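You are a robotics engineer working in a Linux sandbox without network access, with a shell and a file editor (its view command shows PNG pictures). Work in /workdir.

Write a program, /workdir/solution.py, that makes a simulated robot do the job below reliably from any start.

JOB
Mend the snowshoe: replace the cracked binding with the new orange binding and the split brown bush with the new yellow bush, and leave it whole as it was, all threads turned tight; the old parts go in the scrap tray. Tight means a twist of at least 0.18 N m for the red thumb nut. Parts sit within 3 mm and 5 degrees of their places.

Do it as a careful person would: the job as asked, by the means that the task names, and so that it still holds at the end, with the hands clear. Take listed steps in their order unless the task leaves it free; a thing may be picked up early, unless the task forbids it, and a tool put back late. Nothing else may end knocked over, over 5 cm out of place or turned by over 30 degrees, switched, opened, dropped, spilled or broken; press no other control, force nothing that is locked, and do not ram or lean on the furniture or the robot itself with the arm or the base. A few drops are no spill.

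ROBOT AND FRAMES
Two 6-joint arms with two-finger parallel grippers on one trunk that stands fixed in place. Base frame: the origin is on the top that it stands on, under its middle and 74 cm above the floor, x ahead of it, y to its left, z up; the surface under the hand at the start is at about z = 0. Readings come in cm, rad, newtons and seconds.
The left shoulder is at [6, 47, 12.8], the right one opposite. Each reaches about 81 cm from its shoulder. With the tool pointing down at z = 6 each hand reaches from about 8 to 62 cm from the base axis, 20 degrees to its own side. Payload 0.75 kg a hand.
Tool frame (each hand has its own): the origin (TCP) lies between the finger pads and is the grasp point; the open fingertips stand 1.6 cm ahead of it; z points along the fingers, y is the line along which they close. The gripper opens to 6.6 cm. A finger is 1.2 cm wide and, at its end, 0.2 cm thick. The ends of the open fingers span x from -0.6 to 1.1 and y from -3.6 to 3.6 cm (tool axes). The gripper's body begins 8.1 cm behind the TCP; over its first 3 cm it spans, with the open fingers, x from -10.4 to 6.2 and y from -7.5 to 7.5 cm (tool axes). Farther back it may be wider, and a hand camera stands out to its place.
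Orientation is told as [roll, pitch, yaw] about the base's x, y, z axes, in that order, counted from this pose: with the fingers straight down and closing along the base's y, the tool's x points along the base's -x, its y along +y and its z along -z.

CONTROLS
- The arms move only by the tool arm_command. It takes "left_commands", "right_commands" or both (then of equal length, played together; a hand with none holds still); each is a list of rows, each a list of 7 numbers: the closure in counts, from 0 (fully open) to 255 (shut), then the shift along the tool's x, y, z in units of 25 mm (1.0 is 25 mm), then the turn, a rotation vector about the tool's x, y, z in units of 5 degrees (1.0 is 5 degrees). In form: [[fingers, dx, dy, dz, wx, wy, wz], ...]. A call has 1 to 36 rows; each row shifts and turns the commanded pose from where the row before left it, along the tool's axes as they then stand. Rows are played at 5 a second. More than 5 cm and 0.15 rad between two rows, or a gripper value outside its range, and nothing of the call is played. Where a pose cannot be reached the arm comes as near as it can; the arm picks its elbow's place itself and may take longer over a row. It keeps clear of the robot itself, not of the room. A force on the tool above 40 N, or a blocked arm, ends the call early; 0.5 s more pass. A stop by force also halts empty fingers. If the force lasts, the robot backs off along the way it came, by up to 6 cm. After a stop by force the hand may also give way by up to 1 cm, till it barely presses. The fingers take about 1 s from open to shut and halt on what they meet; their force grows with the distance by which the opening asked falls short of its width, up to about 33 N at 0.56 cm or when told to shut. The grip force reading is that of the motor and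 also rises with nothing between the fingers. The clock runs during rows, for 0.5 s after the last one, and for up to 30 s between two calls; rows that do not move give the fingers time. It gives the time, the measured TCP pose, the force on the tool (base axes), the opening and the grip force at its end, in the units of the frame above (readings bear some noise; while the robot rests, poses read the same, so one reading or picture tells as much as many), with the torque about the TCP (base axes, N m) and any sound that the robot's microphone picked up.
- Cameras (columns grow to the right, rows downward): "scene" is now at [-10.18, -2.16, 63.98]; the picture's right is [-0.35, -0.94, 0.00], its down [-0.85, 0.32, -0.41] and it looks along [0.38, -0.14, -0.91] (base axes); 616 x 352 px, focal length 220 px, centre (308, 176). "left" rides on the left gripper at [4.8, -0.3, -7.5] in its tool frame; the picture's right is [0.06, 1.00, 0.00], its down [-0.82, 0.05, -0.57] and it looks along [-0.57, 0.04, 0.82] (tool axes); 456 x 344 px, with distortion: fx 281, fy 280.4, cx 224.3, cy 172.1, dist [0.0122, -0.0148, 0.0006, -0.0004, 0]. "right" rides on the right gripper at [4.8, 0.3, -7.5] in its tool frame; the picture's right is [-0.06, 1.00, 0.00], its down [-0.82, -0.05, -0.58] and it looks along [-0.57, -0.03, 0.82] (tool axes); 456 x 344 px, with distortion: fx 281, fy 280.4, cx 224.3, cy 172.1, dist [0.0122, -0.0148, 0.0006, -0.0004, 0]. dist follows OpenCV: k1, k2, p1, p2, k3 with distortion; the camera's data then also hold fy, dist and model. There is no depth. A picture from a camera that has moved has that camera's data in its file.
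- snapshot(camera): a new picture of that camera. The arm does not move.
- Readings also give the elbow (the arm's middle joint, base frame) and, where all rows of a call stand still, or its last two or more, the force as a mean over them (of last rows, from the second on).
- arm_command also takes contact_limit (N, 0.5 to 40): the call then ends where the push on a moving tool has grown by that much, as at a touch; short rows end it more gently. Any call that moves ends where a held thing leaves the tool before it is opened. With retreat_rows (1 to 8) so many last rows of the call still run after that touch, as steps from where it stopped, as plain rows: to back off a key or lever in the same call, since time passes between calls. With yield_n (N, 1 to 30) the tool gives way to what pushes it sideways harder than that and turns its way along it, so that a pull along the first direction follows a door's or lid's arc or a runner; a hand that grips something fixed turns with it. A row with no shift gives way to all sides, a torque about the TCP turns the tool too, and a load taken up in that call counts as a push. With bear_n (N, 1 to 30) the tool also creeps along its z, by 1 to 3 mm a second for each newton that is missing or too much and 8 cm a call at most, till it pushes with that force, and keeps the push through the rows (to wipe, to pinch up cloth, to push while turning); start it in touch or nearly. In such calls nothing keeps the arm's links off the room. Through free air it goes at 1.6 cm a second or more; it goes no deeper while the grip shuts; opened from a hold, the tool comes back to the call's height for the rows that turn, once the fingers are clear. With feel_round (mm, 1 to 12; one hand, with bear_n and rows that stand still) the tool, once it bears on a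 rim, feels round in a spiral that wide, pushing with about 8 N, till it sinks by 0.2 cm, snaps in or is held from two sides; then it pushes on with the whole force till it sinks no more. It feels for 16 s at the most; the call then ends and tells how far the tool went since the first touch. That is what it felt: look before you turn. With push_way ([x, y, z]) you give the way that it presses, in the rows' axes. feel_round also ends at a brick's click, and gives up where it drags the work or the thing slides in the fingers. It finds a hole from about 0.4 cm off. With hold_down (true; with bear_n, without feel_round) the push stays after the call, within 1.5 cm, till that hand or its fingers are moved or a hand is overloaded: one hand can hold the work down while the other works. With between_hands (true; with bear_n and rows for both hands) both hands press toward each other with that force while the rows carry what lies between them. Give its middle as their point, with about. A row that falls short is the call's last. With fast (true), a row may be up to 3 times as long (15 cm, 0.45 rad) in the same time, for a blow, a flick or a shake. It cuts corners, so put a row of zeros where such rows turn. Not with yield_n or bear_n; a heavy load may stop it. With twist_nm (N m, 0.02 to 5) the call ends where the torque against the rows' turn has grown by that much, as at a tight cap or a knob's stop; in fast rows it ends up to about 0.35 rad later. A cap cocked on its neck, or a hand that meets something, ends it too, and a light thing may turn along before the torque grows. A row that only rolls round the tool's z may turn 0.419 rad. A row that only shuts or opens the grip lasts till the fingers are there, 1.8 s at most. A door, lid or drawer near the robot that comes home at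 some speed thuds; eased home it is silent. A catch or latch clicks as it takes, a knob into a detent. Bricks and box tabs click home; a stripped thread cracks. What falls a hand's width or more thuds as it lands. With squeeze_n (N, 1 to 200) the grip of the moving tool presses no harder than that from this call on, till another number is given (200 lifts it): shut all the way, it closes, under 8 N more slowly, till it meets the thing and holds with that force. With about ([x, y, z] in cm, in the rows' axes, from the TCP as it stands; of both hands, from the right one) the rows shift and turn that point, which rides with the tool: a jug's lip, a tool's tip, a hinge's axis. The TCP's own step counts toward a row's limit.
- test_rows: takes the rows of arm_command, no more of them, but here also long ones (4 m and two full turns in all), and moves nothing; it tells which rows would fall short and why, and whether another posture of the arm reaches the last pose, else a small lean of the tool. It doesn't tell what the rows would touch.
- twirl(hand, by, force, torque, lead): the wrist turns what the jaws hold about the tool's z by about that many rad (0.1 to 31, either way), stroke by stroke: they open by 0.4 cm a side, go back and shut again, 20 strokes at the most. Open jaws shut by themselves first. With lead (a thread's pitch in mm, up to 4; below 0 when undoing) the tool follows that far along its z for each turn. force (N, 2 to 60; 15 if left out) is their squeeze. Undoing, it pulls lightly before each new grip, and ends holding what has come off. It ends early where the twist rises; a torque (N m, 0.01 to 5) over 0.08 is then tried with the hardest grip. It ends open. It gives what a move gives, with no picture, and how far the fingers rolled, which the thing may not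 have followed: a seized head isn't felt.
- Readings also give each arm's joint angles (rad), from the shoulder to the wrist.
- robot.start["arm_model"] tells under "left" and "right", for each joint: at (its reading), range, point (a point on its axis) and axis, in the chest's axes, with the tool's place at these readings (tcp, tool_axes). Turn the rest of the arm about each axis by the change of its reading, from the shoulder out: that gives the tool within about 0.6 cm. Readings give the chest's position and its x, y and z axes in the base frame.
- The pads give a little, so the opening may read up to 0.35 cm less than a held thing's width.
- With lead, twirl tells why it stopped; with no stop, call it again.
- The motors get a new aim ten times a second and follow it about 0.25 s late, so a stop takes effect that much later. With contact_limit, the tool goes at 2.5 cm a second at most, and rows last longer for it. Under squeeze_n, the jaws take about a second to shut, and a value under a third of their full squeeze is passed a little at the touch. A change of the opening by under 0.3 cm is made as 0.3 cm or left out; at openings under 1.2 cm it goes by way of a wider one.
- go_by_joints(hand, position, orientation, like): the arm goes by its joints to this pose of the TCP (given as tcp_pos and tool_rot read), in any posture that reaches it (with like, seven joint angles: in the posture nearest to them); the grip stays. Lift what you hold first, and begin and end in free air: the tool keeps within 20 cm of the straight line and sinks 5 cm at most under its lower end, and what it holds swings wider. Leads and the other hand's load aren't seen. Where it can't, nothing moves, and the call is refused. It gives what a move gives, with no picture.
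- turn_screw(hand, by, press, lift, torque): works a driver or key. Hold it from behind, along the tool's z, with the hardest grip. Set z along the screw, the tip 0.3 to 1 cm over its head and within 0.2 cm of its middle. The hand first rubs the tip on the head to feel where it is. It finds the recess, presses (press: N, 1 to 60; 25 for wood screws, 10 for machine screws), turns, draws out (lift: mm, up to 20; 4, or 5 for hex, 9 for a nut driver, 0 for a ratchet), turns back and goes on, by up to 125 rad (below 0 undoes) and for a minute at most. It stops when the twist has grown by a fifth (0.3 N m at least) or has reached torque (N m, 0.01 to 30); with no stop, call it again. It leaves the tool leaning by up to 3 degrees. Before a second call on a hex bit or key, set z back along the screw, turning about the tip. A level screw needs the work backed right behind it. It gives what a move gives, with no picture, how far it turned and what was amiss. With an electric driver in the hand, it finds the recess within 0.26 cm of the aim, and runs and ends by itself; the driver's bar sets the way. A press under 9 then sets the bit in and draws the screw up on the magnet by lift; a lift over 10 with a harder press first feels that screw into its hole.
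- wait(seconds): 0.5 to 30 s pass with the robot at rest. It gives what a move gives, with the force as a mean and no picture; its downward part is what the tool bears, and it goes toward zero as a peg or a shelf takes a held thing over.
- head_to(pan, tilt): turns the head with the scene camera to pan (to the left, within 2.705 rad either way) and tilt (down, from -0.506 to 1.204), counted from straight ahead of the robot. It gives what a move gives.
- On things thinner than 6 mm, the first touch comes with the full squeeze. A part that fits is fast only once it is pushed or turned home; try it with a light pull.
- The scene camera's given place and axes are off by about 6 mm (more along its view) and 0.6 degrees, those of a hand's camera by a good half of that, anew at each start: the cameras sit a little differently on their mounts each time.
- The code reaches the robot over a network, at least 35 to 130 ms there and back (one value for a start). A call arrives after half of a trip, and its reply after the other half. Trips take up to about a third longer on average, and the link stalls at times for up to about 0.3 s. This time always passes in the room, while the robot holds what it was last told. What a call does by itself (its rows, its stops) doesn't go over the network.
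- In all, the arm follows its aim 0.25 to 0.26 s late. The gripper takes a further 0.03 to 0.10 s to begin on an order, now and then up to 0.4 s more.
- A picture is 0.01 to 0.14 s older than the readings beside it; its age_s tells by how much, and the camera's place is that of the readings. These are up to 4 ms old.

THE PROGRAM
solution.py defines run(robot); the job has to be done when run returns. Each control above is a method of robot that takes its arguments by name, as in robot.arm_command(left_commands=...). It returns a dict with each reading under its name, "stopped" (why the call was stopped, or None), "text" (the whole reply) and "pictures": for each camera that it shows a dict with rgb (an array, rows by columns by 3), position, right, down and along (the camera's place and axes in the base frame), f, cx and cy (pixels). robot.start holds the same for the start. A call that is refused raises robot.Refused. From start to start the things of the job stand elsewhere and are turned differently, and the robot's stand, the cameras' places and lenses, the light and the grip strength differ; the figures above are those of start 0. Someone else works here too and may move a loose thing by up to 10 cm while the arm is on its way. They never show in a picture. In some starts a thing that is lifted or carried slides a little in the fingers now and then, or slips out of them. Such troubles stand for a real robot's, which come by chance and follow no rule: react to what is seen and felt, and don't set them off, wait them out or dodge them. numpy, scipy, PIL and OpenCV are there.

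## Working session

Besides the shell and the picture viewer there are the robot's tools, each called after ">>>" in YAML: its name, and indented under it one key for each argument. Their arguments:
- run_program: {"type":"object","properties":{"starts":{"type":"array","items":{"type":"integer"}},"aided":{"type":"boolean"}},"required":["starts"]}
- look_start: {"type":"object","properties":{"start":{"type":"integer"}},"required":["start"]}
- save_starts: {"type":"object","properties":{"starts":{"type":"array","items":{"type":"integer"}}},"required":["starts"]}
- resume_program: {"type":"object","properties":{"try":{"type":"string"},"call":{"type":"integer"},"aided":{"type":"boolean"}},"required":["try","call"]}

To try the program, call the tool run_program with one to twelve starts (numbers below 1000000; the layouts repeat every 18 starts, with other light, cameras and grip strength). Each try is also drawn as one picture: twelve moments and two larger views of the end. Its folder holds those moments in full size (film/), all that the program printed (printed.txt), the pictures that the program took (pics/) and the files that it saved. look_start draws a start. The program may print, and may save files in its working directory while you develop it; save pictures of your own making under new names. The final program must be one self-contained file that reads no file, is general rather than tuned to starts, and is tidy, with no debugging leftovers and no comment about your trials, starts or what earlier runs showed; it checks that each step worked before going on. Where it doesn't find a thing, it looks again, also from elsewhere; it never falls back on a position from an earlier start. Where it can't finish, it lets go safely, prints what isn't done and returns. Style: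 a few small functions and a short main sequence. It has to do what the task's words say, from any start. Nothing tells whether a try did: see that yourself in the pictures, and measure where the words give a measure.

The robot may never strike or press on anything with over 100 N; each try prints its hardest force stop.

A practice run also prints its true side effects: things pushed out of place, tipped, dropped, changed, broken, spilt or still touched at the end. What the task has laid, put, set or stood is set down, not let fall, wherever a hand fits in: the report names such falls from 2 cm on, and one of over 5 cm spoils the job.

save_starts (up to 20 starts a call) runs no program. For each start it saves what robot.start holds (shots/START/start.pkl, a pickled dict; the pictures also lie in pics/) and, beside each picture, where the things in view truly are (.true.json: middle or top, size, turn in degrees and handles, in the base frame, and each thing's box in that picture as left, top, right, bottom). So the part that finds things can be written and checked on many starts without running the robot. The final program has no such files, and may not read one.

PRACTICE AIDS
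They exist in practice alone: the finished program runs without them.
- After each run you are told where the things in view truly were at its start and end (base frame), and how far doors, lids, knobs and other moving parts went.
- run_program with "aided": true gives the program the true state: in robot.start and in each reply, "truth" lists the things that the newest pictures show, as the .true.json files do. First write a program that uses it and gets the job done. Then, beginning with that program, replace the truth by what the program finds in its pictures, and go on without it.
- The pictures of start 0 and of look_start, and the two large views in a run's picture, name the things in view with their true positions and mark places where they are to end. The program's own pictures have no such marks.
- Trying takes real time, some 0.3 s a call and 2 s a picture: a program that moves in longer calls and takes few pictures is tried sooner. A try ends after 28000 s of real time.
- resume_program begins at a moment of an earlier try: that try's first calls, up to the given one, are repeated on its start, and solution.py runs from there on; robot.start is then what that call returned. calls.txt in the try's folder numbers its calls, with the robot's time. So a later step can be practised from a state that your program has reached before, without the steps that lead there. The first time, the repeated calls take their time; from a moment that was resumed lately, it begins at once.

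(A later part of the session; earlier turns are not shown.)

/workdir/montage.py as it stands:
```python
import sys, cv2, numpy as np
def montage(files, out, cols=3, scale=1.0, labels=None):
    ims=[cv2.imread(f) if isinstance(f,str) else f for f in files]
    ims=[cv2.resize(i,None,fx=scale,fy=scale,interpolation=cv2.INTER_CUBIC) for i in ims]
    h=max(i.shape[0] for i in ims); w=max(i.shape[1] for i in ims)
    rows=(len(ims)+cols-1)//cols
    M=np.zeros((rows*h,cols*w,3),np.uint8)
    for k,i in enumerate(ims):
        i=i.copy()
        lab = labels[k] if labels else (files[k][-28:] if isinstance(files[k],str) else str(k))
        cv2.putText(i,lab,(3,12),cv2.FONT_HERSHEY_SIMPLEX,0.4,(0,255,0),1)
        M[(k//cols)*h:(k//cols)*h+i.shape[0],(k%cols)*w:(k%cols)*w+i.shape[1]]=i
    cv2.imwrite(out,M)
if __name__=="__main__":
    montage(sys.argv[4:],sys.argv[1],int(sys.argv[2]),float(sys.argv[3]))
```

View /workdir/v/a.png

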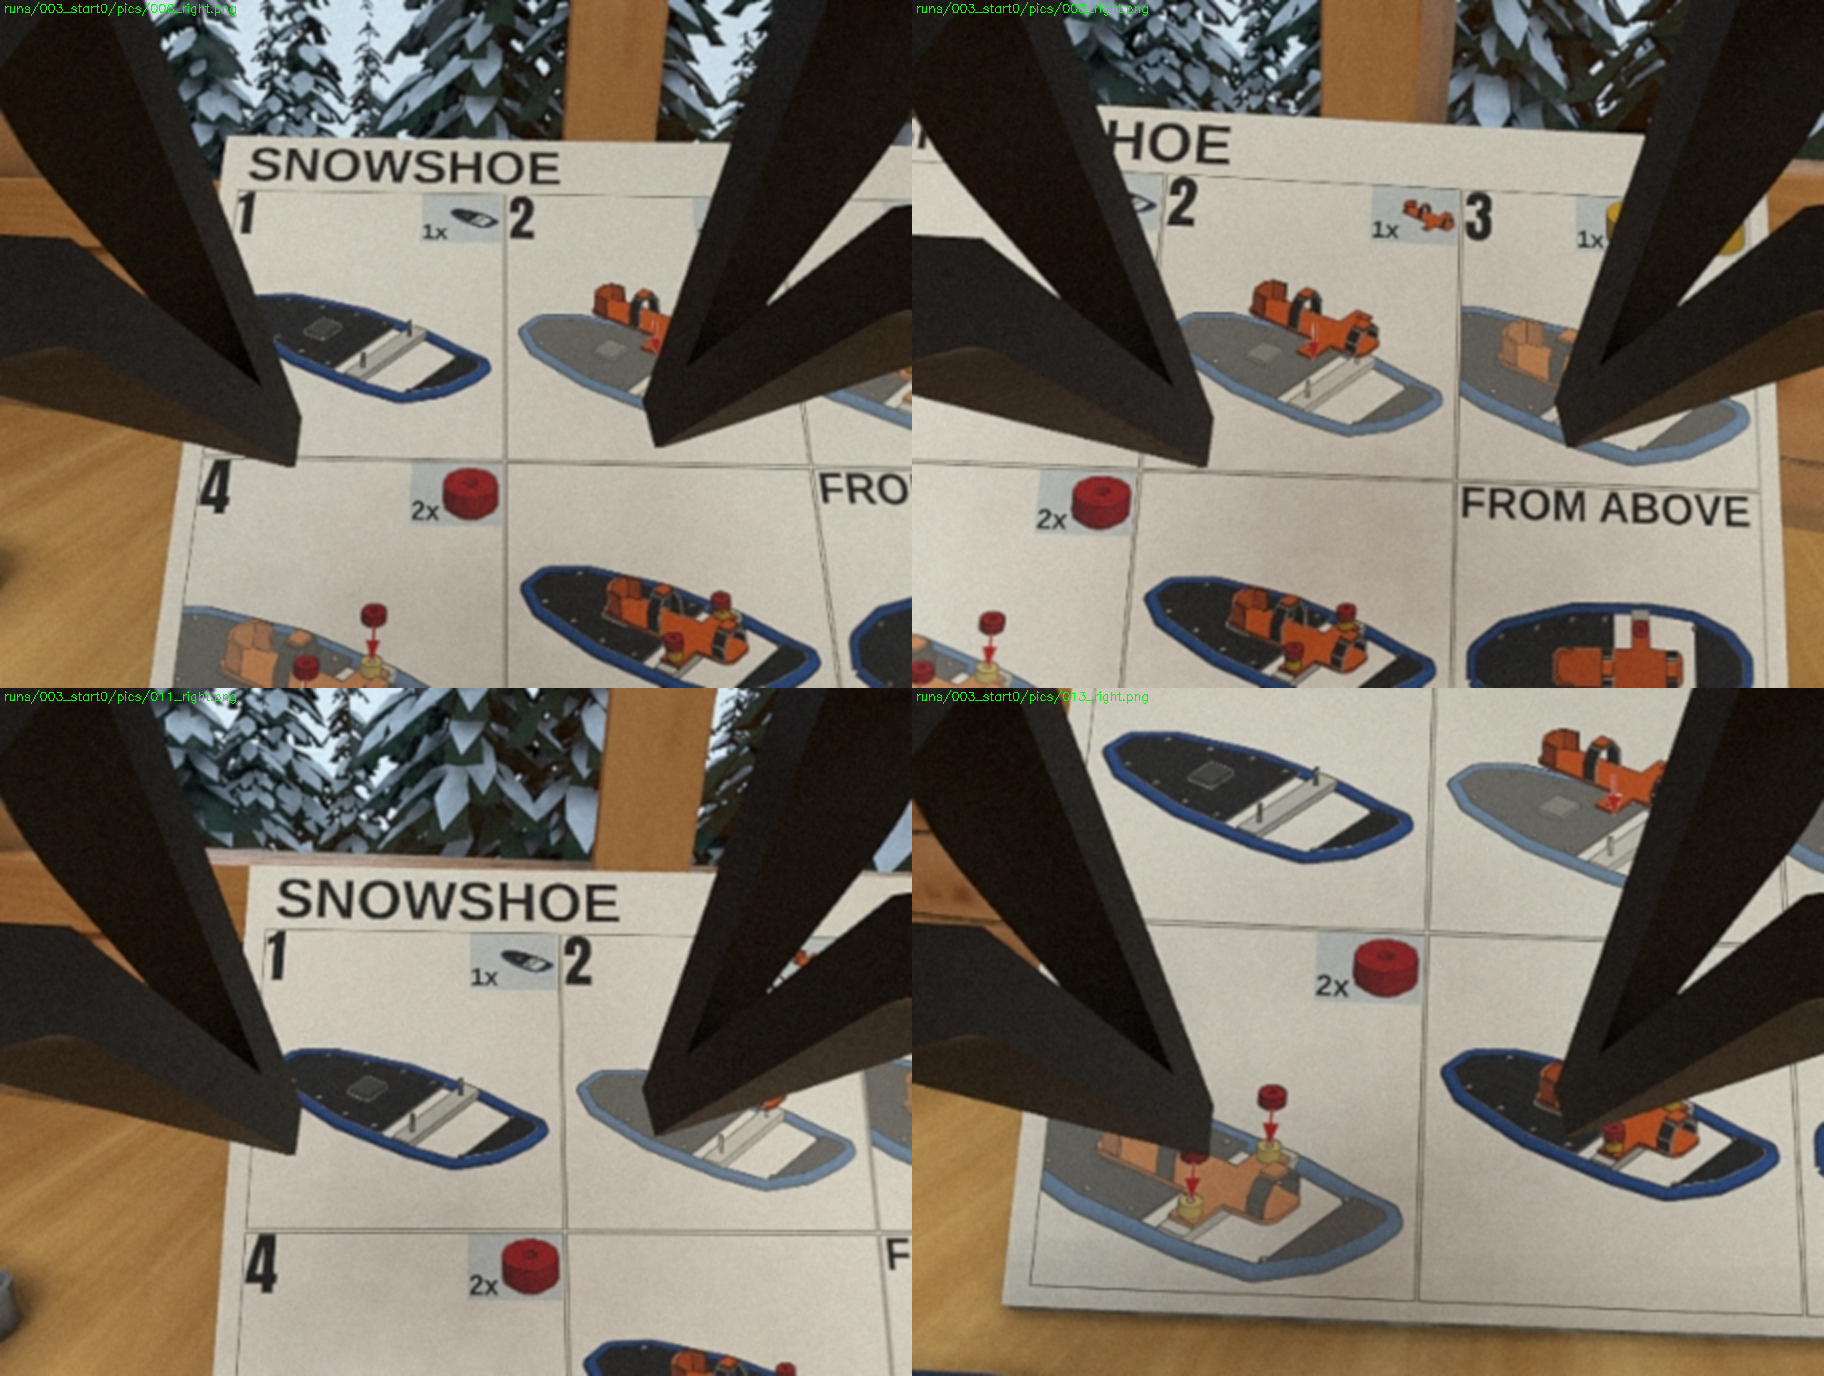

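View /workdir/v/b.png

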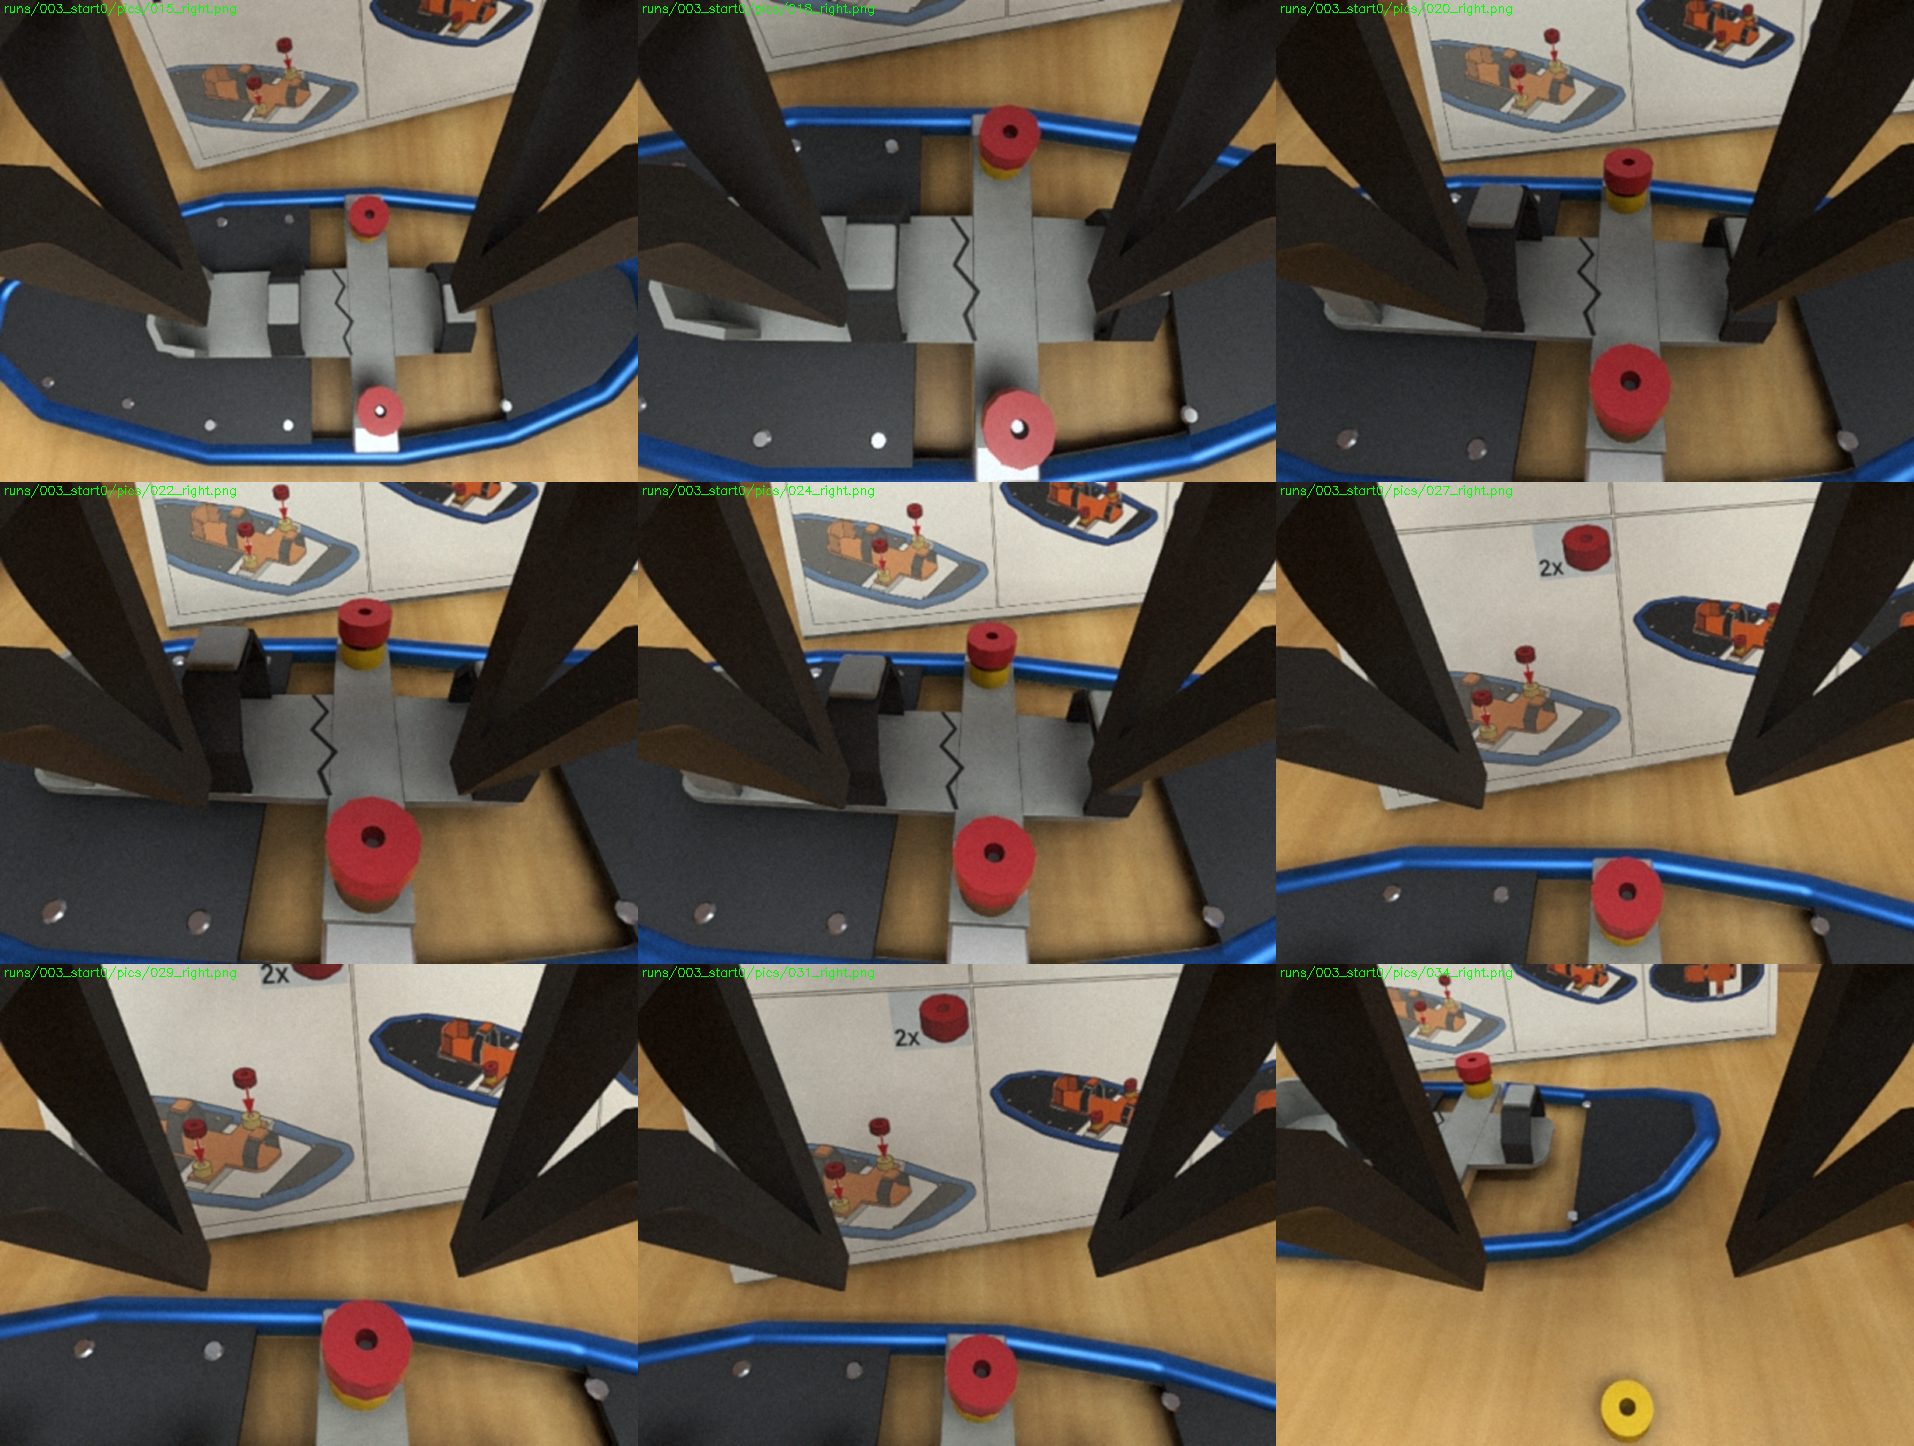

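View /workdir/v/c.png

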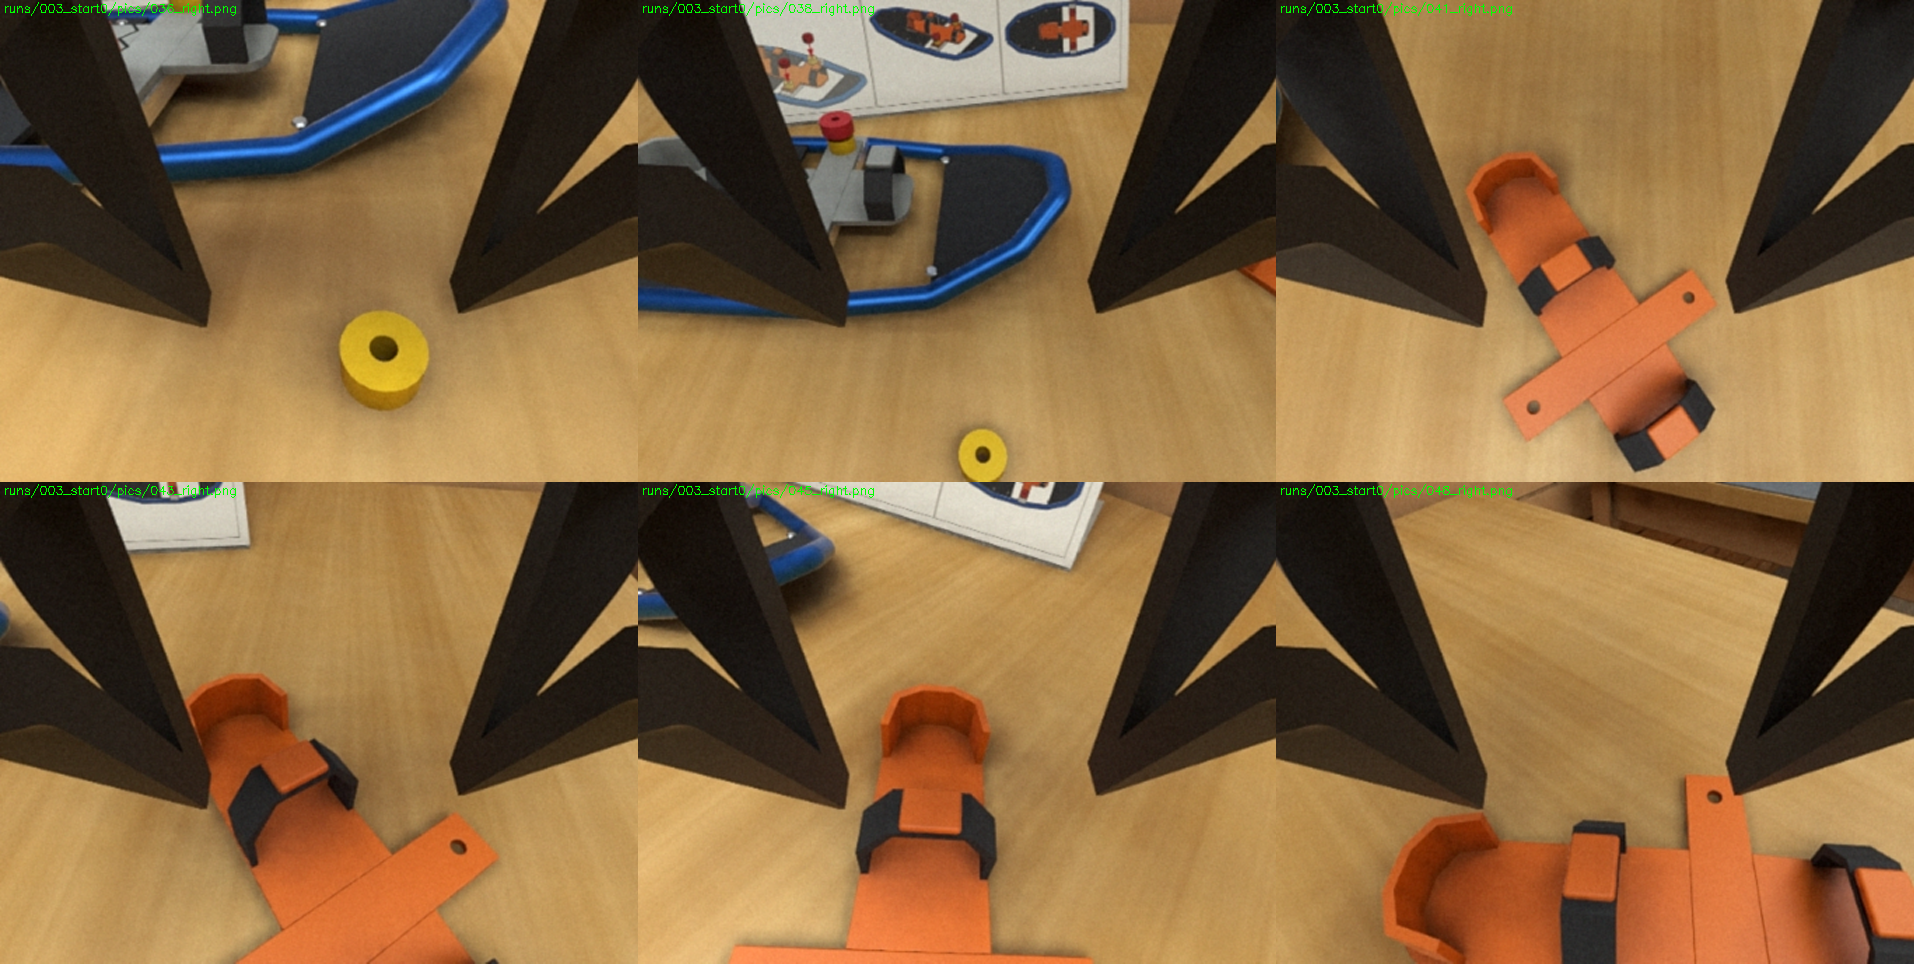

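```bash
cd /workdir
cat > dev.py <<'E'
import numpy as np, pickle, time
from scipy.spatial.transform import Rotation as Rot
R0=np.diag([-1.,1,-1])
def rmat(rpy): return Rot.from_euler('xyz',rpy).as_matrix()@R0
def rpy(R): return Rot.from_matrix(R@R0).as_euler('xyz')
def rv2m(v): return Rot.from_rotvec(v).as_matrix()
def m2rv(R): return Rot.from_matrix(R).as_rotvec()
J=[0,1,3,4,5,6]
class Kin:
    def __init__(s,start,h):
        m=start['arm_model'][h]
        s.at=np.array(m['at'])[J]; s.pt=np.array(m['point'])[J]+[0,0,12.8]
        s.ax=np.array(m['axis'])[J]; s.ax/=np.linalg.norm(s.ax,axis=1)[:,None]
        s.tcp=np.array(m['tcp'])+[0,0,12.8]; s.R=Rot.from_matrix(np.array(m['tool_axes']).T).as_matrix()
    def fk(s,q,jac=False):
        R=np.eye(3);t=np.zeros(3);A=[];P=[]
        for i in range(6):
            A.append(R@s.ax[i]);P.append(R@s.pt[i]+t)
            Ri=rv2m(s.ax[i]*(q[i]-s.at[i]))
            t=t+R@(s.pt[i]-Ri@s.pt[i]);R=R@Ri
        p=R@s.tcp+t
        if jac:
            A=np.array(A);P=np.array(P)
            return p,R@s.R,np.vstack([np.cross(A,p-P).T,A.T])
        return p,R@s.R
    def ik(s,p,R,q):
        q=np.array(q,float)
        for _ in range(50):
            p0,Ra,Jm=s.fk(q,True)
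            e=np.r_[p-p0,20*m2rv(R@Ra.T)]
            if np.linalg.norm(e)<1e-4:break
            Jm[3:]*=20
            d=np.linalg.solve(Jm.T@Jm+0.01*np.eye(6),Jm.T@e)
            q+=d*min(1,0.3/np.abs(d).max())
        return q
class Log:
    def __init__(s,robot):
        s.r=robot;s.start=robot.start;s.Refused=robot.Refused;s.log=[('start',{},robot.start)]
    def __getattr__(s,n):
        def f(**k):
            r=getattr(s.r,n)(**k); s.log.append((n,k,r)); return r
        return f
    def save(s): pickle.dump(s.log,open('log.pkl','wb'))
class Arm:
    def __init__(s,robot,h):
        s.r=robot;s.h=h;s.k=Kin(robot.start,h);s.grip=0;s.take(robot.start);s.cp,s.cR=s.p.copy(),s.R.copy();s.qc=s.q.copy()
    def take(s,r):
        h=s.h;s.last=r
        s.p=np.array(r[h+'_tcp_pos'],float);s.R=rmat(r[h+'_tool_rot']);s.qr=np.array(r[h+'_joint angles'])[J]
        s.q=s.k.ik(s.p,s.R,s.qr);s.F=np.array(r.get(h+'_mean force',r[h+'_contact_force']));s.T=np.array(r[h+'_ft_torque']);s.gap=r[h+'_finger_gap']
        return r
    def path(s,poses,hold=2,step=3.0,**kw):
        rows=[];p0,Ra=s.cp,s.cR
        for p,R in poses:
            rv=m2rv(Ra.T@R)
            n=int(max(1,np.ceil(np.linalg.norm(p-p0)/step),np.ceil(np.linalg.norm(rv)/0.14)))
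            for i in range(n):
                rows.append([s.grip,*(Ra.T@(p-p0)/n/2.5),*(np.degrees(rv/n)/5)])
                Ra=Ra@rv2m(rv/n)
            p0=p
        rows+=[[s.grip,0,0,0,0,0,0]]*hold
        while rows:
            r=s.r.arm_command(**{s.h+'_commands':[list(map(float,x)) for x in rows[:36]]},**kw);rows=rows[36:]
        s.cp,s.cR=np.array(p0,float),Ra;s.qc=s.k.ik(s.cp,s.cR,s.qc)
        return s.take(r)
    def go(s,p,R,**kw): return s.path([(np.array(p,float),R)],**kw)
    def goq(s,q,**kw): return s.path([s.k.fk(q)],**kw)
    def snap(s): return s.r.snapshot(camera=s.h)
E
cat > solution.py <<'E'
import sys; sys.path.insert(0,'/workdir')
from dev import *
np.set_printoptions(precision=1,suppress=True,linewidth=200,sign=' ')
def run(robot):
    robot=Log(robot); t0=time.time()
    a=Arm(robot,'right')
    def show(tag): print(f"{tag:10s} t={a.last['time_s']:6.1f} e",1000*(a.qc-a.q),'q-q0',1000*(a.q-q0),'F',a.F,a.last['stopped'])
    q0=a.k.ik(np.array([33,-18,16.]),rmat([0,0,0.5]),a.q)
    show('start')
    a.goq(q0);show('q0')
    a.take(robot.wait(seconds=2));show('wait2')
    a.take(robot.wait(seconds=10));show('wait10')
    for j,amp in enumerate([.03,.04,.05,.1,.1,.1]):
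        for f in [1,.5,0,-.25,-.5,-.75,-1,0]:
            q=q0.copy();q[j]+=f*amp
            a.goq(q);show(f'j{j} {f*amp*1000:.0f}')
    amp=np.array([.03,.04,.05,.1,.1,.1])
    for rep in range(2):
        a.path([a.k.fk(q0+amp*(1-i/12)*(-1)**(i+rep)) for i in range(13)],step=4.9);show('dither')
    print(robot.test_rows(right_commands=[[0,0,0,1,0,0,0]])['text'])
    print(robot.test_rows(right_commands=[[0,-30,0,0,0,0,0]])['text'])
    print(time.time()-t0)
    robot.save()
E
```

```text
(no output)
```

>>> run_program:
  starts: [0]

```text
start 0: the program ran to its end; ended at 86 s after 55 calls; force stops 0; side effects: none; picture: runs/004_start0/film.png
truly, at the start (base frame, cm): orange binding middle [28.1, -45.4, 2.7], turned -144.0 degrees; yellow bush middle [42.8, -9.5, 3.1], turned -90.0 degrees; new yellow bush middle [20.3, -21.4, 0.6], turned -33.0 degrees; red thumb nut middle [42.8, -9.5, 4.4], turned -90.0 degrees; red thumb nut middle [31.2, -9.5, 4.4], turned -90.0 degrees; cracked binding middle [37.0, -6.0, 4.7], turned -90.0 degrees; split brown bush middle [31.2, -9.5, 3.1], turned -90.0 degrees; scrap tray top [46.1, 32.9, 0.4], turned -98.0 degrees; blue snowshoe middle [37.0, -4.9, 2.5], turned -90.0 degrees; scrap tray middle [46.1, 32.9, 1.8], turned -98.0 degrees; snowshoe leaflet middle [63.0, -14.6, 13.3], turned -76.0 degrees
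truly, at the end (base frame, cm): orange binding middle [28.1, -45.4, 2.7], turned -144.0 degrees; yellow bush middle [42.8, -9.5, 3.1], turned -90.0 degrees; new yellow bush middle [20.3, -21.4, 0.6], turned -33.0 degrees; red thumb nut middle [42.8, -9.5, 4.4], turned -90.0 degrees; red thumb nut middle [31.2, -9.5, 4.4], turned -90.0 degrees; cracked binding middle [37.0, -6.0, 4.7], turned -90.0 degrees; split brown bush middle [31.2, -9.5, 3.1], turned -90.0 degrees; scrap tray top [46.1, 32.9, 0.4], turned -98.0 degrees; blue snowshoe middle [37.0, -4.9, 2.5], turned -90.0 degrees; snowshoe leaflet middle [63.0, -14.6, 13.3], turned -76.0 degrees; scrap tray middle [46.1, 32.9, 1.8], turned -98.0 degrees
-5.8    3.3 -101.4   -0.4   -2.1] F [-7.3 -7.2 -2.6] None
j3 0       t=  53.3 e [ 1.5  4.   2.1  5.8 -4.8  1.5] q-q0 [-1.5 -4.  -2.1 -5.8  4.8 -1.5] F [-8.2 -9.5 -4.1] None
j4 100     t=  54.5 e [ 1.7  3.9  1.8  3.   4.8  1.6] q-q0 [-1.7 -3.9 -1.8 -3.  95.2 -1.6] F [-5.5 -5.7 -2.4] None
j4 50      t=  55.7 e [  0.9   2.    5.1   1.  -11.2   0.1] q-q0 [-0.9 -2.  -5.1 -1.  61.2 -0.1] F [-8.9 -9.5 -2. ] None
j4 0       t=  56.9 e [ 0.9  2.4  4.2  0.6 -4.7  1.8] q-q0 [-0.9 -2.4 -4.2 -0.6  4.7 -1.8] F [-2.  -2.   2.7] None
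j4 -25     t=  58.1 e [ 2.   2.1  5.5 -1.1 -6.9  3.3] q-q0 [ -2.   -2.1  -5.5   1.1 -18.1  -3.3] F [-1.  -0.9  3.2] None
j4 -50     t=  59.3 e [ 1.   2.2  4.4  1.5 -7.6  2. ] q-q0 [ -1.   -2.2  -4.4  -1.5 -42.4  -2. ] F [-0.7 -1.3  3.3] None
j4 -75     t=  60.5 e [  1.6   2.6   5.    0.9 -13.4   1.2] q-q0 [ -1.6  -2.6  -5.   -0.9 -61.6  -1.2] F [-4.5 -4.9  0.7] None
j4 -100    t=  61.6 e [ 1.1  2.8  2.3  0.8 -4.3  1.4] q-q0 [ -1.1  -2.8  -2.3  -0.8 -95.7  -1.4] F [ 2.6  2.1  4.5] None
j4 0       t=  62.8 e [ 1.7  2.3  3.   3.5 -1.2  2. ] q-q0 [-1.7 -2.3 -3.  -3.5  1.2 -2. ] F [-4.  -3.9 -1.9] None
j5 100     t=  64.0 e [ 1.2  2.9  2.8  2.6 -4.7  7.7] q-q0 [-1.2 -2.9 -2.8 -2.6  4.7 92.3] F [-6.2 -6.9 -3.2] None
j5 50      t=  65.2 e [ 1.2  3.   2.7  2.6 -4.6 -4.3] q-q0 [-1.2 -3.  -2.7 -2.6  4.6 54.3] F [-2.7 -3.5 -0.8] None
j5 0       t=  66.4 e [ 0.2  3.5  2.1  3.9 -3.7 -9.5] q-q0 [-0.2 -3.5 -2.1 -3.9  3.7  9.5] F [-2.5 -3.4 -0.7] None
j5 -25     t=  67.6 e [-1.3  3.3  2.   2.9 -3.  -2.8] q-q0 [  1.3  -3.3  -2.   -2.9   3.  -22.2] F [-2.7 -2.4  0.1] None
j5 -50     t=  68.7 e [-1.8  3.4  1.8  5.1 -2.5 -6.7] q-q0 [  1.8  -3.4  -1.8  -5.1   2.5 -43.3] F [-4.  -4.5 -1.6] None
j5 -75     t=  69.9 e [-1.7  2.4  3.2  6.7 -4.2 -9. ] q-q0 [  1.7  -2.4  -3.2  -6.7   4.2 -66. ] F [-4.4 -5.1 -1.7] None
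j5 -100    t=  71.1 e [ 0.4  3.4  1.9  2.5 -3.8 -3.1] q-q0 [ -0.4  -3.4  -1.9  -2.5   3.8 -96.9] F [-4.  -4.  -0.2] None
j5 0       t=  72.3 e [ 0.   3.1  2.3  3.2 -2.2  2.4] q-q0 [-0.  -3.1 -2.3 -3.2  2.2 -2.4] F [ 2.3  2.6  3.8] None
dither     t=  78.9 e [  1.  -11.2   7.9   1.6  -7.8   1.8] q-q0 [-1.  11.2 -7.9 -1.6  7.8 -1.8] F [-1.2 -0.9 -2.4] None
dither     t=  85.5 e [  1.5 -10.2   7.7   2.6  -5.7   1. ] q-q0 [-1.5 10.2 -7.7 -2.6  5.7 -1. ] F [ 2.9  3.5  1.2] None
every row is in reach
right hand would fall short: row 1 (row 1: the arm is stretched; short by 58.2 cm and 0.0 rad; no clear posture reaches the last pose from here)
61.58555603027344
```

```bash
cd /workdir; cat runs/004*/printed.txt
```

```text
start      t=   0.0 e [ 0.  0.  0.  0.  0.  0.] q-q0 [-172.1 -258.6 -124.2    3.4  391.7  328.6] F [ 0.5  0.5 -0.3] None
q0         t=   2.2 e [ 2.7  9.7 -2.5  1.6 -2.5  0.4] q-q0 [-2.7 -9.7  2.5 -1.6  2.5 -0.4] F [-2.9 -3.8  2. ] None
wait2      t=   4.8 e [ 2.5  9.5 -2.2  1.6 -2.5  0.2] q-q0 [-2.5 -9.5  2.2 -1.6  2.5 -0.2] F [-1.7 -2.6  3.1] None
wait10     t=  15.3 e [ 2.5  9.5 -2.2  1.6 -2.5  0.2] q-q0 [-2.5 -9.5  2.2 -1.6  2.5 -0.2] F [-1.6 -2.5  3.1] None
j0 30      t=  16.5 e [-1.6 12.9 -6.4  4.2 -0.5 -5.4] q-q0 [ 31.6 -12.9   6.4  -4.2   0.5   5.4] F [-3.6 -5.   1. ] None
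j0 15      t=  17.7 e [-3.3  9.  -4.2  3.2 -1.6 -0.9] q-q0 [18.3 -9.   4.2 -3.2  1.6  0.9] F [-5.5 -5.3  0.4] None
j0 0       t=  18.9 e [-4.7  7.4 -2.1  4.8 -3.7 -0.6] q-q0 [ 4.7 -7.4  2.1 -4.8  3.7  0.6] F [-5.5 -5.1 -1. ] None
j0 -8      t=  20.1 e [-6.   7.2 -1.8  6.1 -3.1 -2.6] q-q0 [-1.5 -7.2  1.8 -6.1  3.1  2.6] F [-8.  -7.5 -2.8] None
j0 -15     t=  21.3 e [-4.7  6.2 -3.   4.5 -2.7 -1.5] q-q0 [-10.3  -6.2   3.   -4.5   2.7   1.5] F [-10.1 -10.2  -4.6] None
j0 -22     t=  22.4 e [-3.3  4.6 -1.   2.3 -3.2 -1.2] q-q0 [-19.2  -4.6   1.   -2.3   3.2   1.2] F [-0.   1.3  3.1] None
j0 -30     t=  23.6 e [-4.5  5.5 -1.9  5.1 -1.  -0.5] q-q0 [-25.5  -5.5   1.9  -5.1   1.    0.5] F [-7.  -6.3 -2.9] None
j0 0       t=  24.8 e [ 2.3  6.3 -5.7  3.9  4.5  0.6] q-q0 [-2.3 -6.3  5.7 -3.9 -4.5 -0.6] F [ 3.8  3.   5.3] None
j1 40      t=  26.0 e [ 0.7 11.8 -4.9  5.1  4.  -3.2] q-q0 [-0.7 28.2  4.9 -5.1 -4.   3.2] F [-5.4 -6.7 -1.5] None
j1 20      t=  27.2 e [ 0.9 -9.1 -4.   2.5  2.7 -2.4] q-q0 [-0.9 29.1  4.  -2.5 -2.7  2.4] F [-1.1 -1.6 -3.1] None
j1 0       t=  28.4 e [  1.1 -25.6  -2.6   0.6  -1.5  -1.9] q-q0 [-1.1 25.6  2.6 -0.6  1.5  1.9] F [ 2.8  2.7 -6. ] None
j1 -10     t=  29.5 e [ -0.7 -25.   -2.3   3.2  -1.7  -4.3] q-q0 [ 0.7 15.   2.3 -3.2  1.7  4.3] F [ 5.1  4.5 -4.3] None
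j1 -20     t=  30.7 e [ -1.3 -30.5   1.5   2.9  -4.6  -3.8] q-q0 [ 1.3 10.5 -1.5 -2.9  4.6  3.8] F [ 2.6  1.8 -7.7] None
j1 -30     t=  31.9 e [ -1.3 -26.7   1.6   3.5  -4.   -5.9] q-q0 [ 1.3 -3.3 -1.6 -3.5  4.   5.9] F [ 7.8  7.5 -1.4] None
j1 -40     t=  33.1 e [  0.3 -26.1   2.7   1.   -4.3  -3.8] q-q0 [ -0.3 -13.9  -2.7  -1.    4.3   3.8] F [ 8.3  9.5 -0.3] None
j1 0       t=  34.3 e [-0.1  5.8  2.   1.6 -3.1 -1.4] q-q0 [ 0.1 -5.8 -2.  -1.6  3.1  1.4] F [-5.2 -5.3 -0.9] None
j2 50      t=  35.5 e [ 0.2  6.9  4.3  4.2 -2.6 -1.4] q-q0 [-0.2 -6.9 45.7 -4.2  2.6  1.4] F [ 1.3  0.1  4. ] None
j2 25      t=  36.6 e [ 0.1  6.2 -5.4  3.2 -4.3 -1.4] q-q0 [-0.1 -6.2 30.4 -3.2  4.3  1.4] F [-8.2 -8.3 -3. ] None
j2 0       t=  37.8 e [-0.4  5.2 -5.6  2.9 -3.7 -1.9] q-q0 [ 0.4 -5.2  5.6 -2.9  3.7  1.9] F [-7.1 -8.4 -3.7] None
j2 -12     t=  39.0 e [-0.   5.9 -5.2  1.  -4.  -1.2] q-q0 [ 0.  -5.9 -7.3 -1.   4.   1.2] F [-7.3 -7.6 -3.3] None
j2 -25     t=  40.2 e [ -2.5   6.  -11.1   5.9  -2.8  -6.5] q-q0 [  2.5  -6.  -13.9  -5.9   2.8   6.5] F [-7.1 -8.2 -3.5] None
j2 -38     t=  41.4 e [-0.8  5.6 -7.2  0.4 -3.4 -2.7] q-q0 [  0.8  -5.6 -30.3  -0.4   3.4   2.7] F [-8.3 -7.9 -3.9] None
j2 -50     t=  42.5 e [ -0.8   6.2 -11.    3.   -2.   -3.1] q-q0 [  0.8  -6.2 -39.   -3.    2.    3.1] F [-7.9 -8.7 -3.5] None
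j2 0       t=  43.7 e [-1.6  5.4 -2.2  6.1  2.1 -4.8] q-q0 [ 1.6 -5.4  2.2 -6.1 -2.1  4.8] F [ 2.7  2.7  5.3] None
j3 100     t=  44.9 e [ 0.8  5.  -2.4  1.5 -1.4  2.8] q-q0 [-0.8 -5.   2.4 98.5  1.4 -2.8] F [-1.  -0.4  1.9] None
j3 50      t=  46.3 e [ 1.2  4.8 -1.8  2.  -2.   1.8] q-q0 [-1.2 -4.8  1.8 48.   2.  -1.8] F [-2.1 -1.7  1. ] None
j3 0       t=  47.4 e [ 0.7  6.2 -3.8  1.   0.5  1.5] q-q0 [-0.7 -6.2  3.8 -1.  -0.5 -1.5] F [-3.3 -2.5  1. ] None
j3 -25     t=  48.6 e [ 1.3  5.2 -2.5 -3.1  1.7  1. ] q-q0 [ -1.3  -5.2   2.5 -21.9  -1.7  -1. ] F [-6.  -6.3 -2. ] None
j3 -50     t=  49.8 e [ 1.5  5.3 -1.9  3.4 -0.6 -0.9] q-q0 [ -1.5  -5.3   1.9 -53.4   0.6   0.9] F [-6.8 -7.9 -3.5] None
j3 -75     t=  51.0 e [ 1.2  5.5 -2.1 -1.   0.5  2.4] q-q0 [ -1.2  -5.5   2.1 -74.   -0.5  -2.4] F [-8.3 -8.4 -4.1] None
j3 -100    t=  52.1 e [ 0.7  5.8 -3.3  1.4  0.4  2.1] q-q0 [  -0.7   -5.8    3.3 -101.4   -0.4   -2.1] F [-7.3 -7.2 -2.6] None
j3 0       t=  53.3 e [ 1.5  4.   2.1  5.8 -4.8  1.5] q-q0 [-1.5 -4.  -2.1 -5.8  4.8 -1.5] F [-8.2 -9.5 -4.1] None
j4 100     t=  54.5 e [ 1.7  3.9  1.8  3.   4.8  1.6] q-q0 [-1.7 -3.9 -1.8 -3.  95.2 -1.6] F [-5.5 -5.7 -2.4] None
j4 50      t=  55.7 e [  0.9   2.    5.1   1.  -11.2   0.1] q-q0 [-0.9 -2.  -5.1 -1.  61.2 -0.1] F [-8.9 -9.5 -2. ] None
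j4 0       t=  56.9 e [ 0.9  2.4  4.2  0.6 -4.7  1.8] q-q0 [-0.9 -2.4 -4.2 -0.6  4.7 -1.8] F [-2.  -2.   2.7] None
j4 -25     t=  58.1 e [ 2.   2.1  5.5 -1.1 -6.9  3.3] q-q0 [ -2.   -2.1  -5.5   1.1 -18.1  -3.3] F [-1.  -0.9  3.2] None
j4 -50     t=  59.3 e [ 1.   2.2  4.4  1.5 -7.6  2. ] q-q0 [ -1.   -2.2  -4.4  -1.5 -42.4  -2. ] F [-0.7 -1.3  3.3] None
j4 -75     t=  60.5 e [  1.6   2.6   5.    0.9 -13.4   1.2] q-q0 [ -1.6  -2.6  -5.   -0.9 -61.6  -1.2] F [-4.5 -4.9  0.7] None
j4 -100    t=  61.6 e [ 1.1  2.8  2.3  0.8 -4.3  1.4] q-q0 [ -1.1  -2.8  -2.3  -0.8 -95.7  -1.4] F [ 2.6  2.1  4.5] None
j4 0       t=  62.8 e [ 1.7  2.3  3.   3.5 -1.2  2. ] q-q0 [-1.7 -2.3 -3.  -3.5  1.2 -2. ] F [-4.  -3.9 -1.9] None
j5 100     t=  64.0 e [ 1.2  2.9  2.8  2.6 -4.7  7.7] q-q0 [-1.2 -2.9 -2.8 -2.6  4.7 92.3] F [-6.2 -6.9 -3.2] None
j5 50      t=  65.2 e [ 1.2  3.   2.7  2.6 -4.6 -4.3] q-q0 [-1.2 -3.  -2.7 -2.6  4.6 54.3] F [-2.7 -3.5 -0.8] None
j5 0       t=  66.4 e [ 0.2  3.5  2.1  3.9 -3.7 -9.5] q-q0 [-0.2 -3.5 -2.1 -3.9  3.7  9.5] F [-2.5 -3.4 -0.7] None
j5 -25     t=  67.6 e [-1.3  3.3  2.   2.9 -3.  -2.8] q-q0 [  1.3  -3.3  -2.   -2.9   3.  -22.2] F [-2.7 -2.4  0.1] None
j5 -50     t=  68.7 e [-1.8  3.4  1.8  5.1 -2.5 -6.7] q-q0 [  1.8  -3.4  -1.8  -5.1   2.5 -43.3] F [-4.  -4.5 -1.6] None
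j5 -75     t=  69.9 e [-1.7  2.4  3.2  6.7 -4.2 -9. ] q-q0 [  1.7  -2.4  -3.2  -6.7   4.2 -66. ] F [-4.4 -5.1 -1.7] None
j5 -100    t=  71.1 e [ 0.4  3.4  1.9  2.5 -3.8 -3.1] q-q0 [ -0.4  -3.4  -1.9  -2.5   3.8 -96.9] F [-4.  -4.  -0.2] None
j5 0       t=  72.3 e [ 0.   3.1  2.3  3.2 -2.2  2.4] q-q0 [-0.  -3.1 -2.3 -3.2  2.2 -2.4] F [ 2.3  2.6  3.8] None
dither     t=  78.9 e [  1.  -11.2   7.9   1.6  -7.8   1.8] q-q0 [-1.  11.2 -7.9 -1.6  7.8 -1.8] F [-1.2 -0.9 -2.4] None
dither     t=  85.5 e [  1.5 -10.2   7.7   2.6  -5.7   1. ] q-q0 [-1.5 10.2 -7.7 -2.6  5.7 -1. ] F [ 2.9  3.5  1.2] None
every row is in reach
right hand would fall short: row 1 (row 1: the arm is stretched; short by 58.2 cm and 0.0 rad; no clear posture reaches the last pose from here)
61.58555603027344
```

```bash
cd /workdir; python3 - <<'E'
import cv2,glob
from montage import montage
def crop(n,x,y,r=60):
    im=cv2.rotate(cv2.imread(f'runs/003_start0/pics/{n}_right.png'),cv2.ROTATE_180)
    im=cv2.copyMakeBorder(im,r,r,r,r,cv2.BORDER_CONSTANT)
    return im[y:y+2*r,x:x+2*r]
montage([crop('022',266,265),crop('018',272,300),crop('029',262,285),crop('036',274,255),crop('022',260,110),crop('018',265,105)],'v/a.png',3,5)
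E
```

```text
(no output)
```

View /workdir/v/a.png

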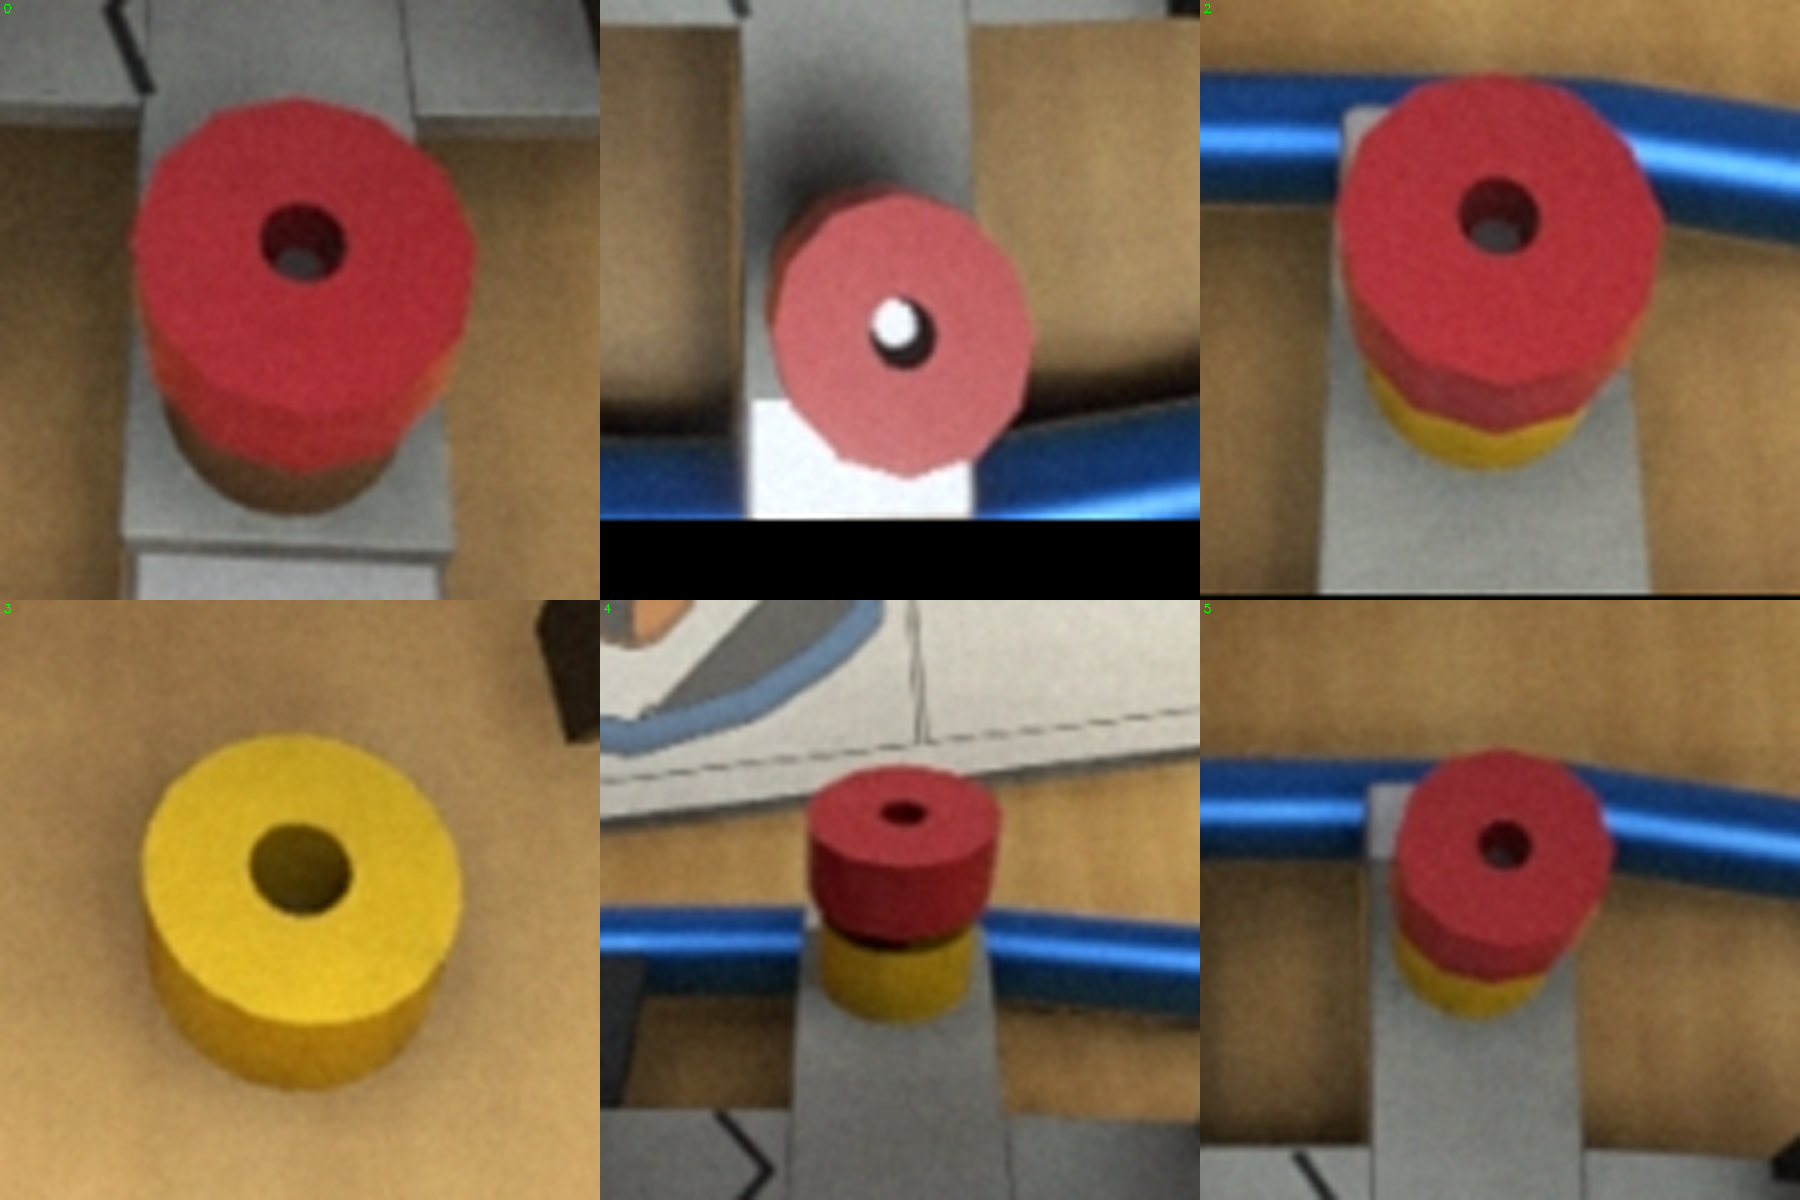

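```bash
cd /workdir; cat > solution.py <<'E'
import sys; sys.path.insert(0,'/workdir')
from dev import *
np.set_printoptions(precision=1,suppress=True,linewidth=200,sign=' ')
def run(robot):
    robot=Log(robot); t0=time.time(); rng=np.random.default_rng(1)
    A={h:Arm(robot,h) for h in ('left','right')}
    nuts=np.array([t['centre'] for t in robot.start['truth'] if t['name']=='red thumb nut'] if isinstance(robot.start['truth'],list) else [t['centre'] for t in robot.start['truth']['things'] if t['name']=='red thumb nut'])
    c=nuts.mean(0)
    park={'left':[30,42,25],'right':[30,-42,25]}
    A['left'].go(park['left'],rmat([0,0,0]))
    for h in ('right','left'):
        a=A[h];sg=1 if h=='right' else -1
        n=0
        while n<36:
            p=np.array([c[0]+rng.uniform(-14,6),c[1]-sg*rng.uniform(-4,18),rng.uniform(11,22)])
            R=rv2m([*rng.uniform(-.3,.3,2),0])@rmat([0,0,sg*rng.uniform(-.8,2.2)])
            cam=p+R@[4.8,0,-7.5];ax=R@[-.57,0,.82]
            d=c-cam;d/=np.linalg.norm(d)
            if d@ax<np.cos(.45):continue
            b=np.arctan2(p[1]+sg*47,p[0]-6)
            q=a.k.ik(p,R,[sg*b,.5,1,0,1.5,0])
            pp,RR=a.k.fk(q)
            if np.linalg.norm(pp-p)>.01 or q[2]<.35 or q[4]>2.1 or abs(q[5])>2.6 or q[1]>1.15: continue
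            n+=1
            a.path([a.k.fk(a.qc+(q-a.qc)*f) for f in np.linspace(0,1,6)[1:]],step=4);a.snap()
            if a.last['stopped']:print(a.last['stopped'])
            if n%9==0:
                for s in (1,-1):
                    a.path([a.k.fk(q+s*np.array([.04,-.05,.05,.1,.1,.1])),a.k.fk(q)]);a.snap()
        a.go(park[h],rmat([0,0,0]))
    print(time.time()-t0)
    robot.save()
E
```

```text
(no output)
```

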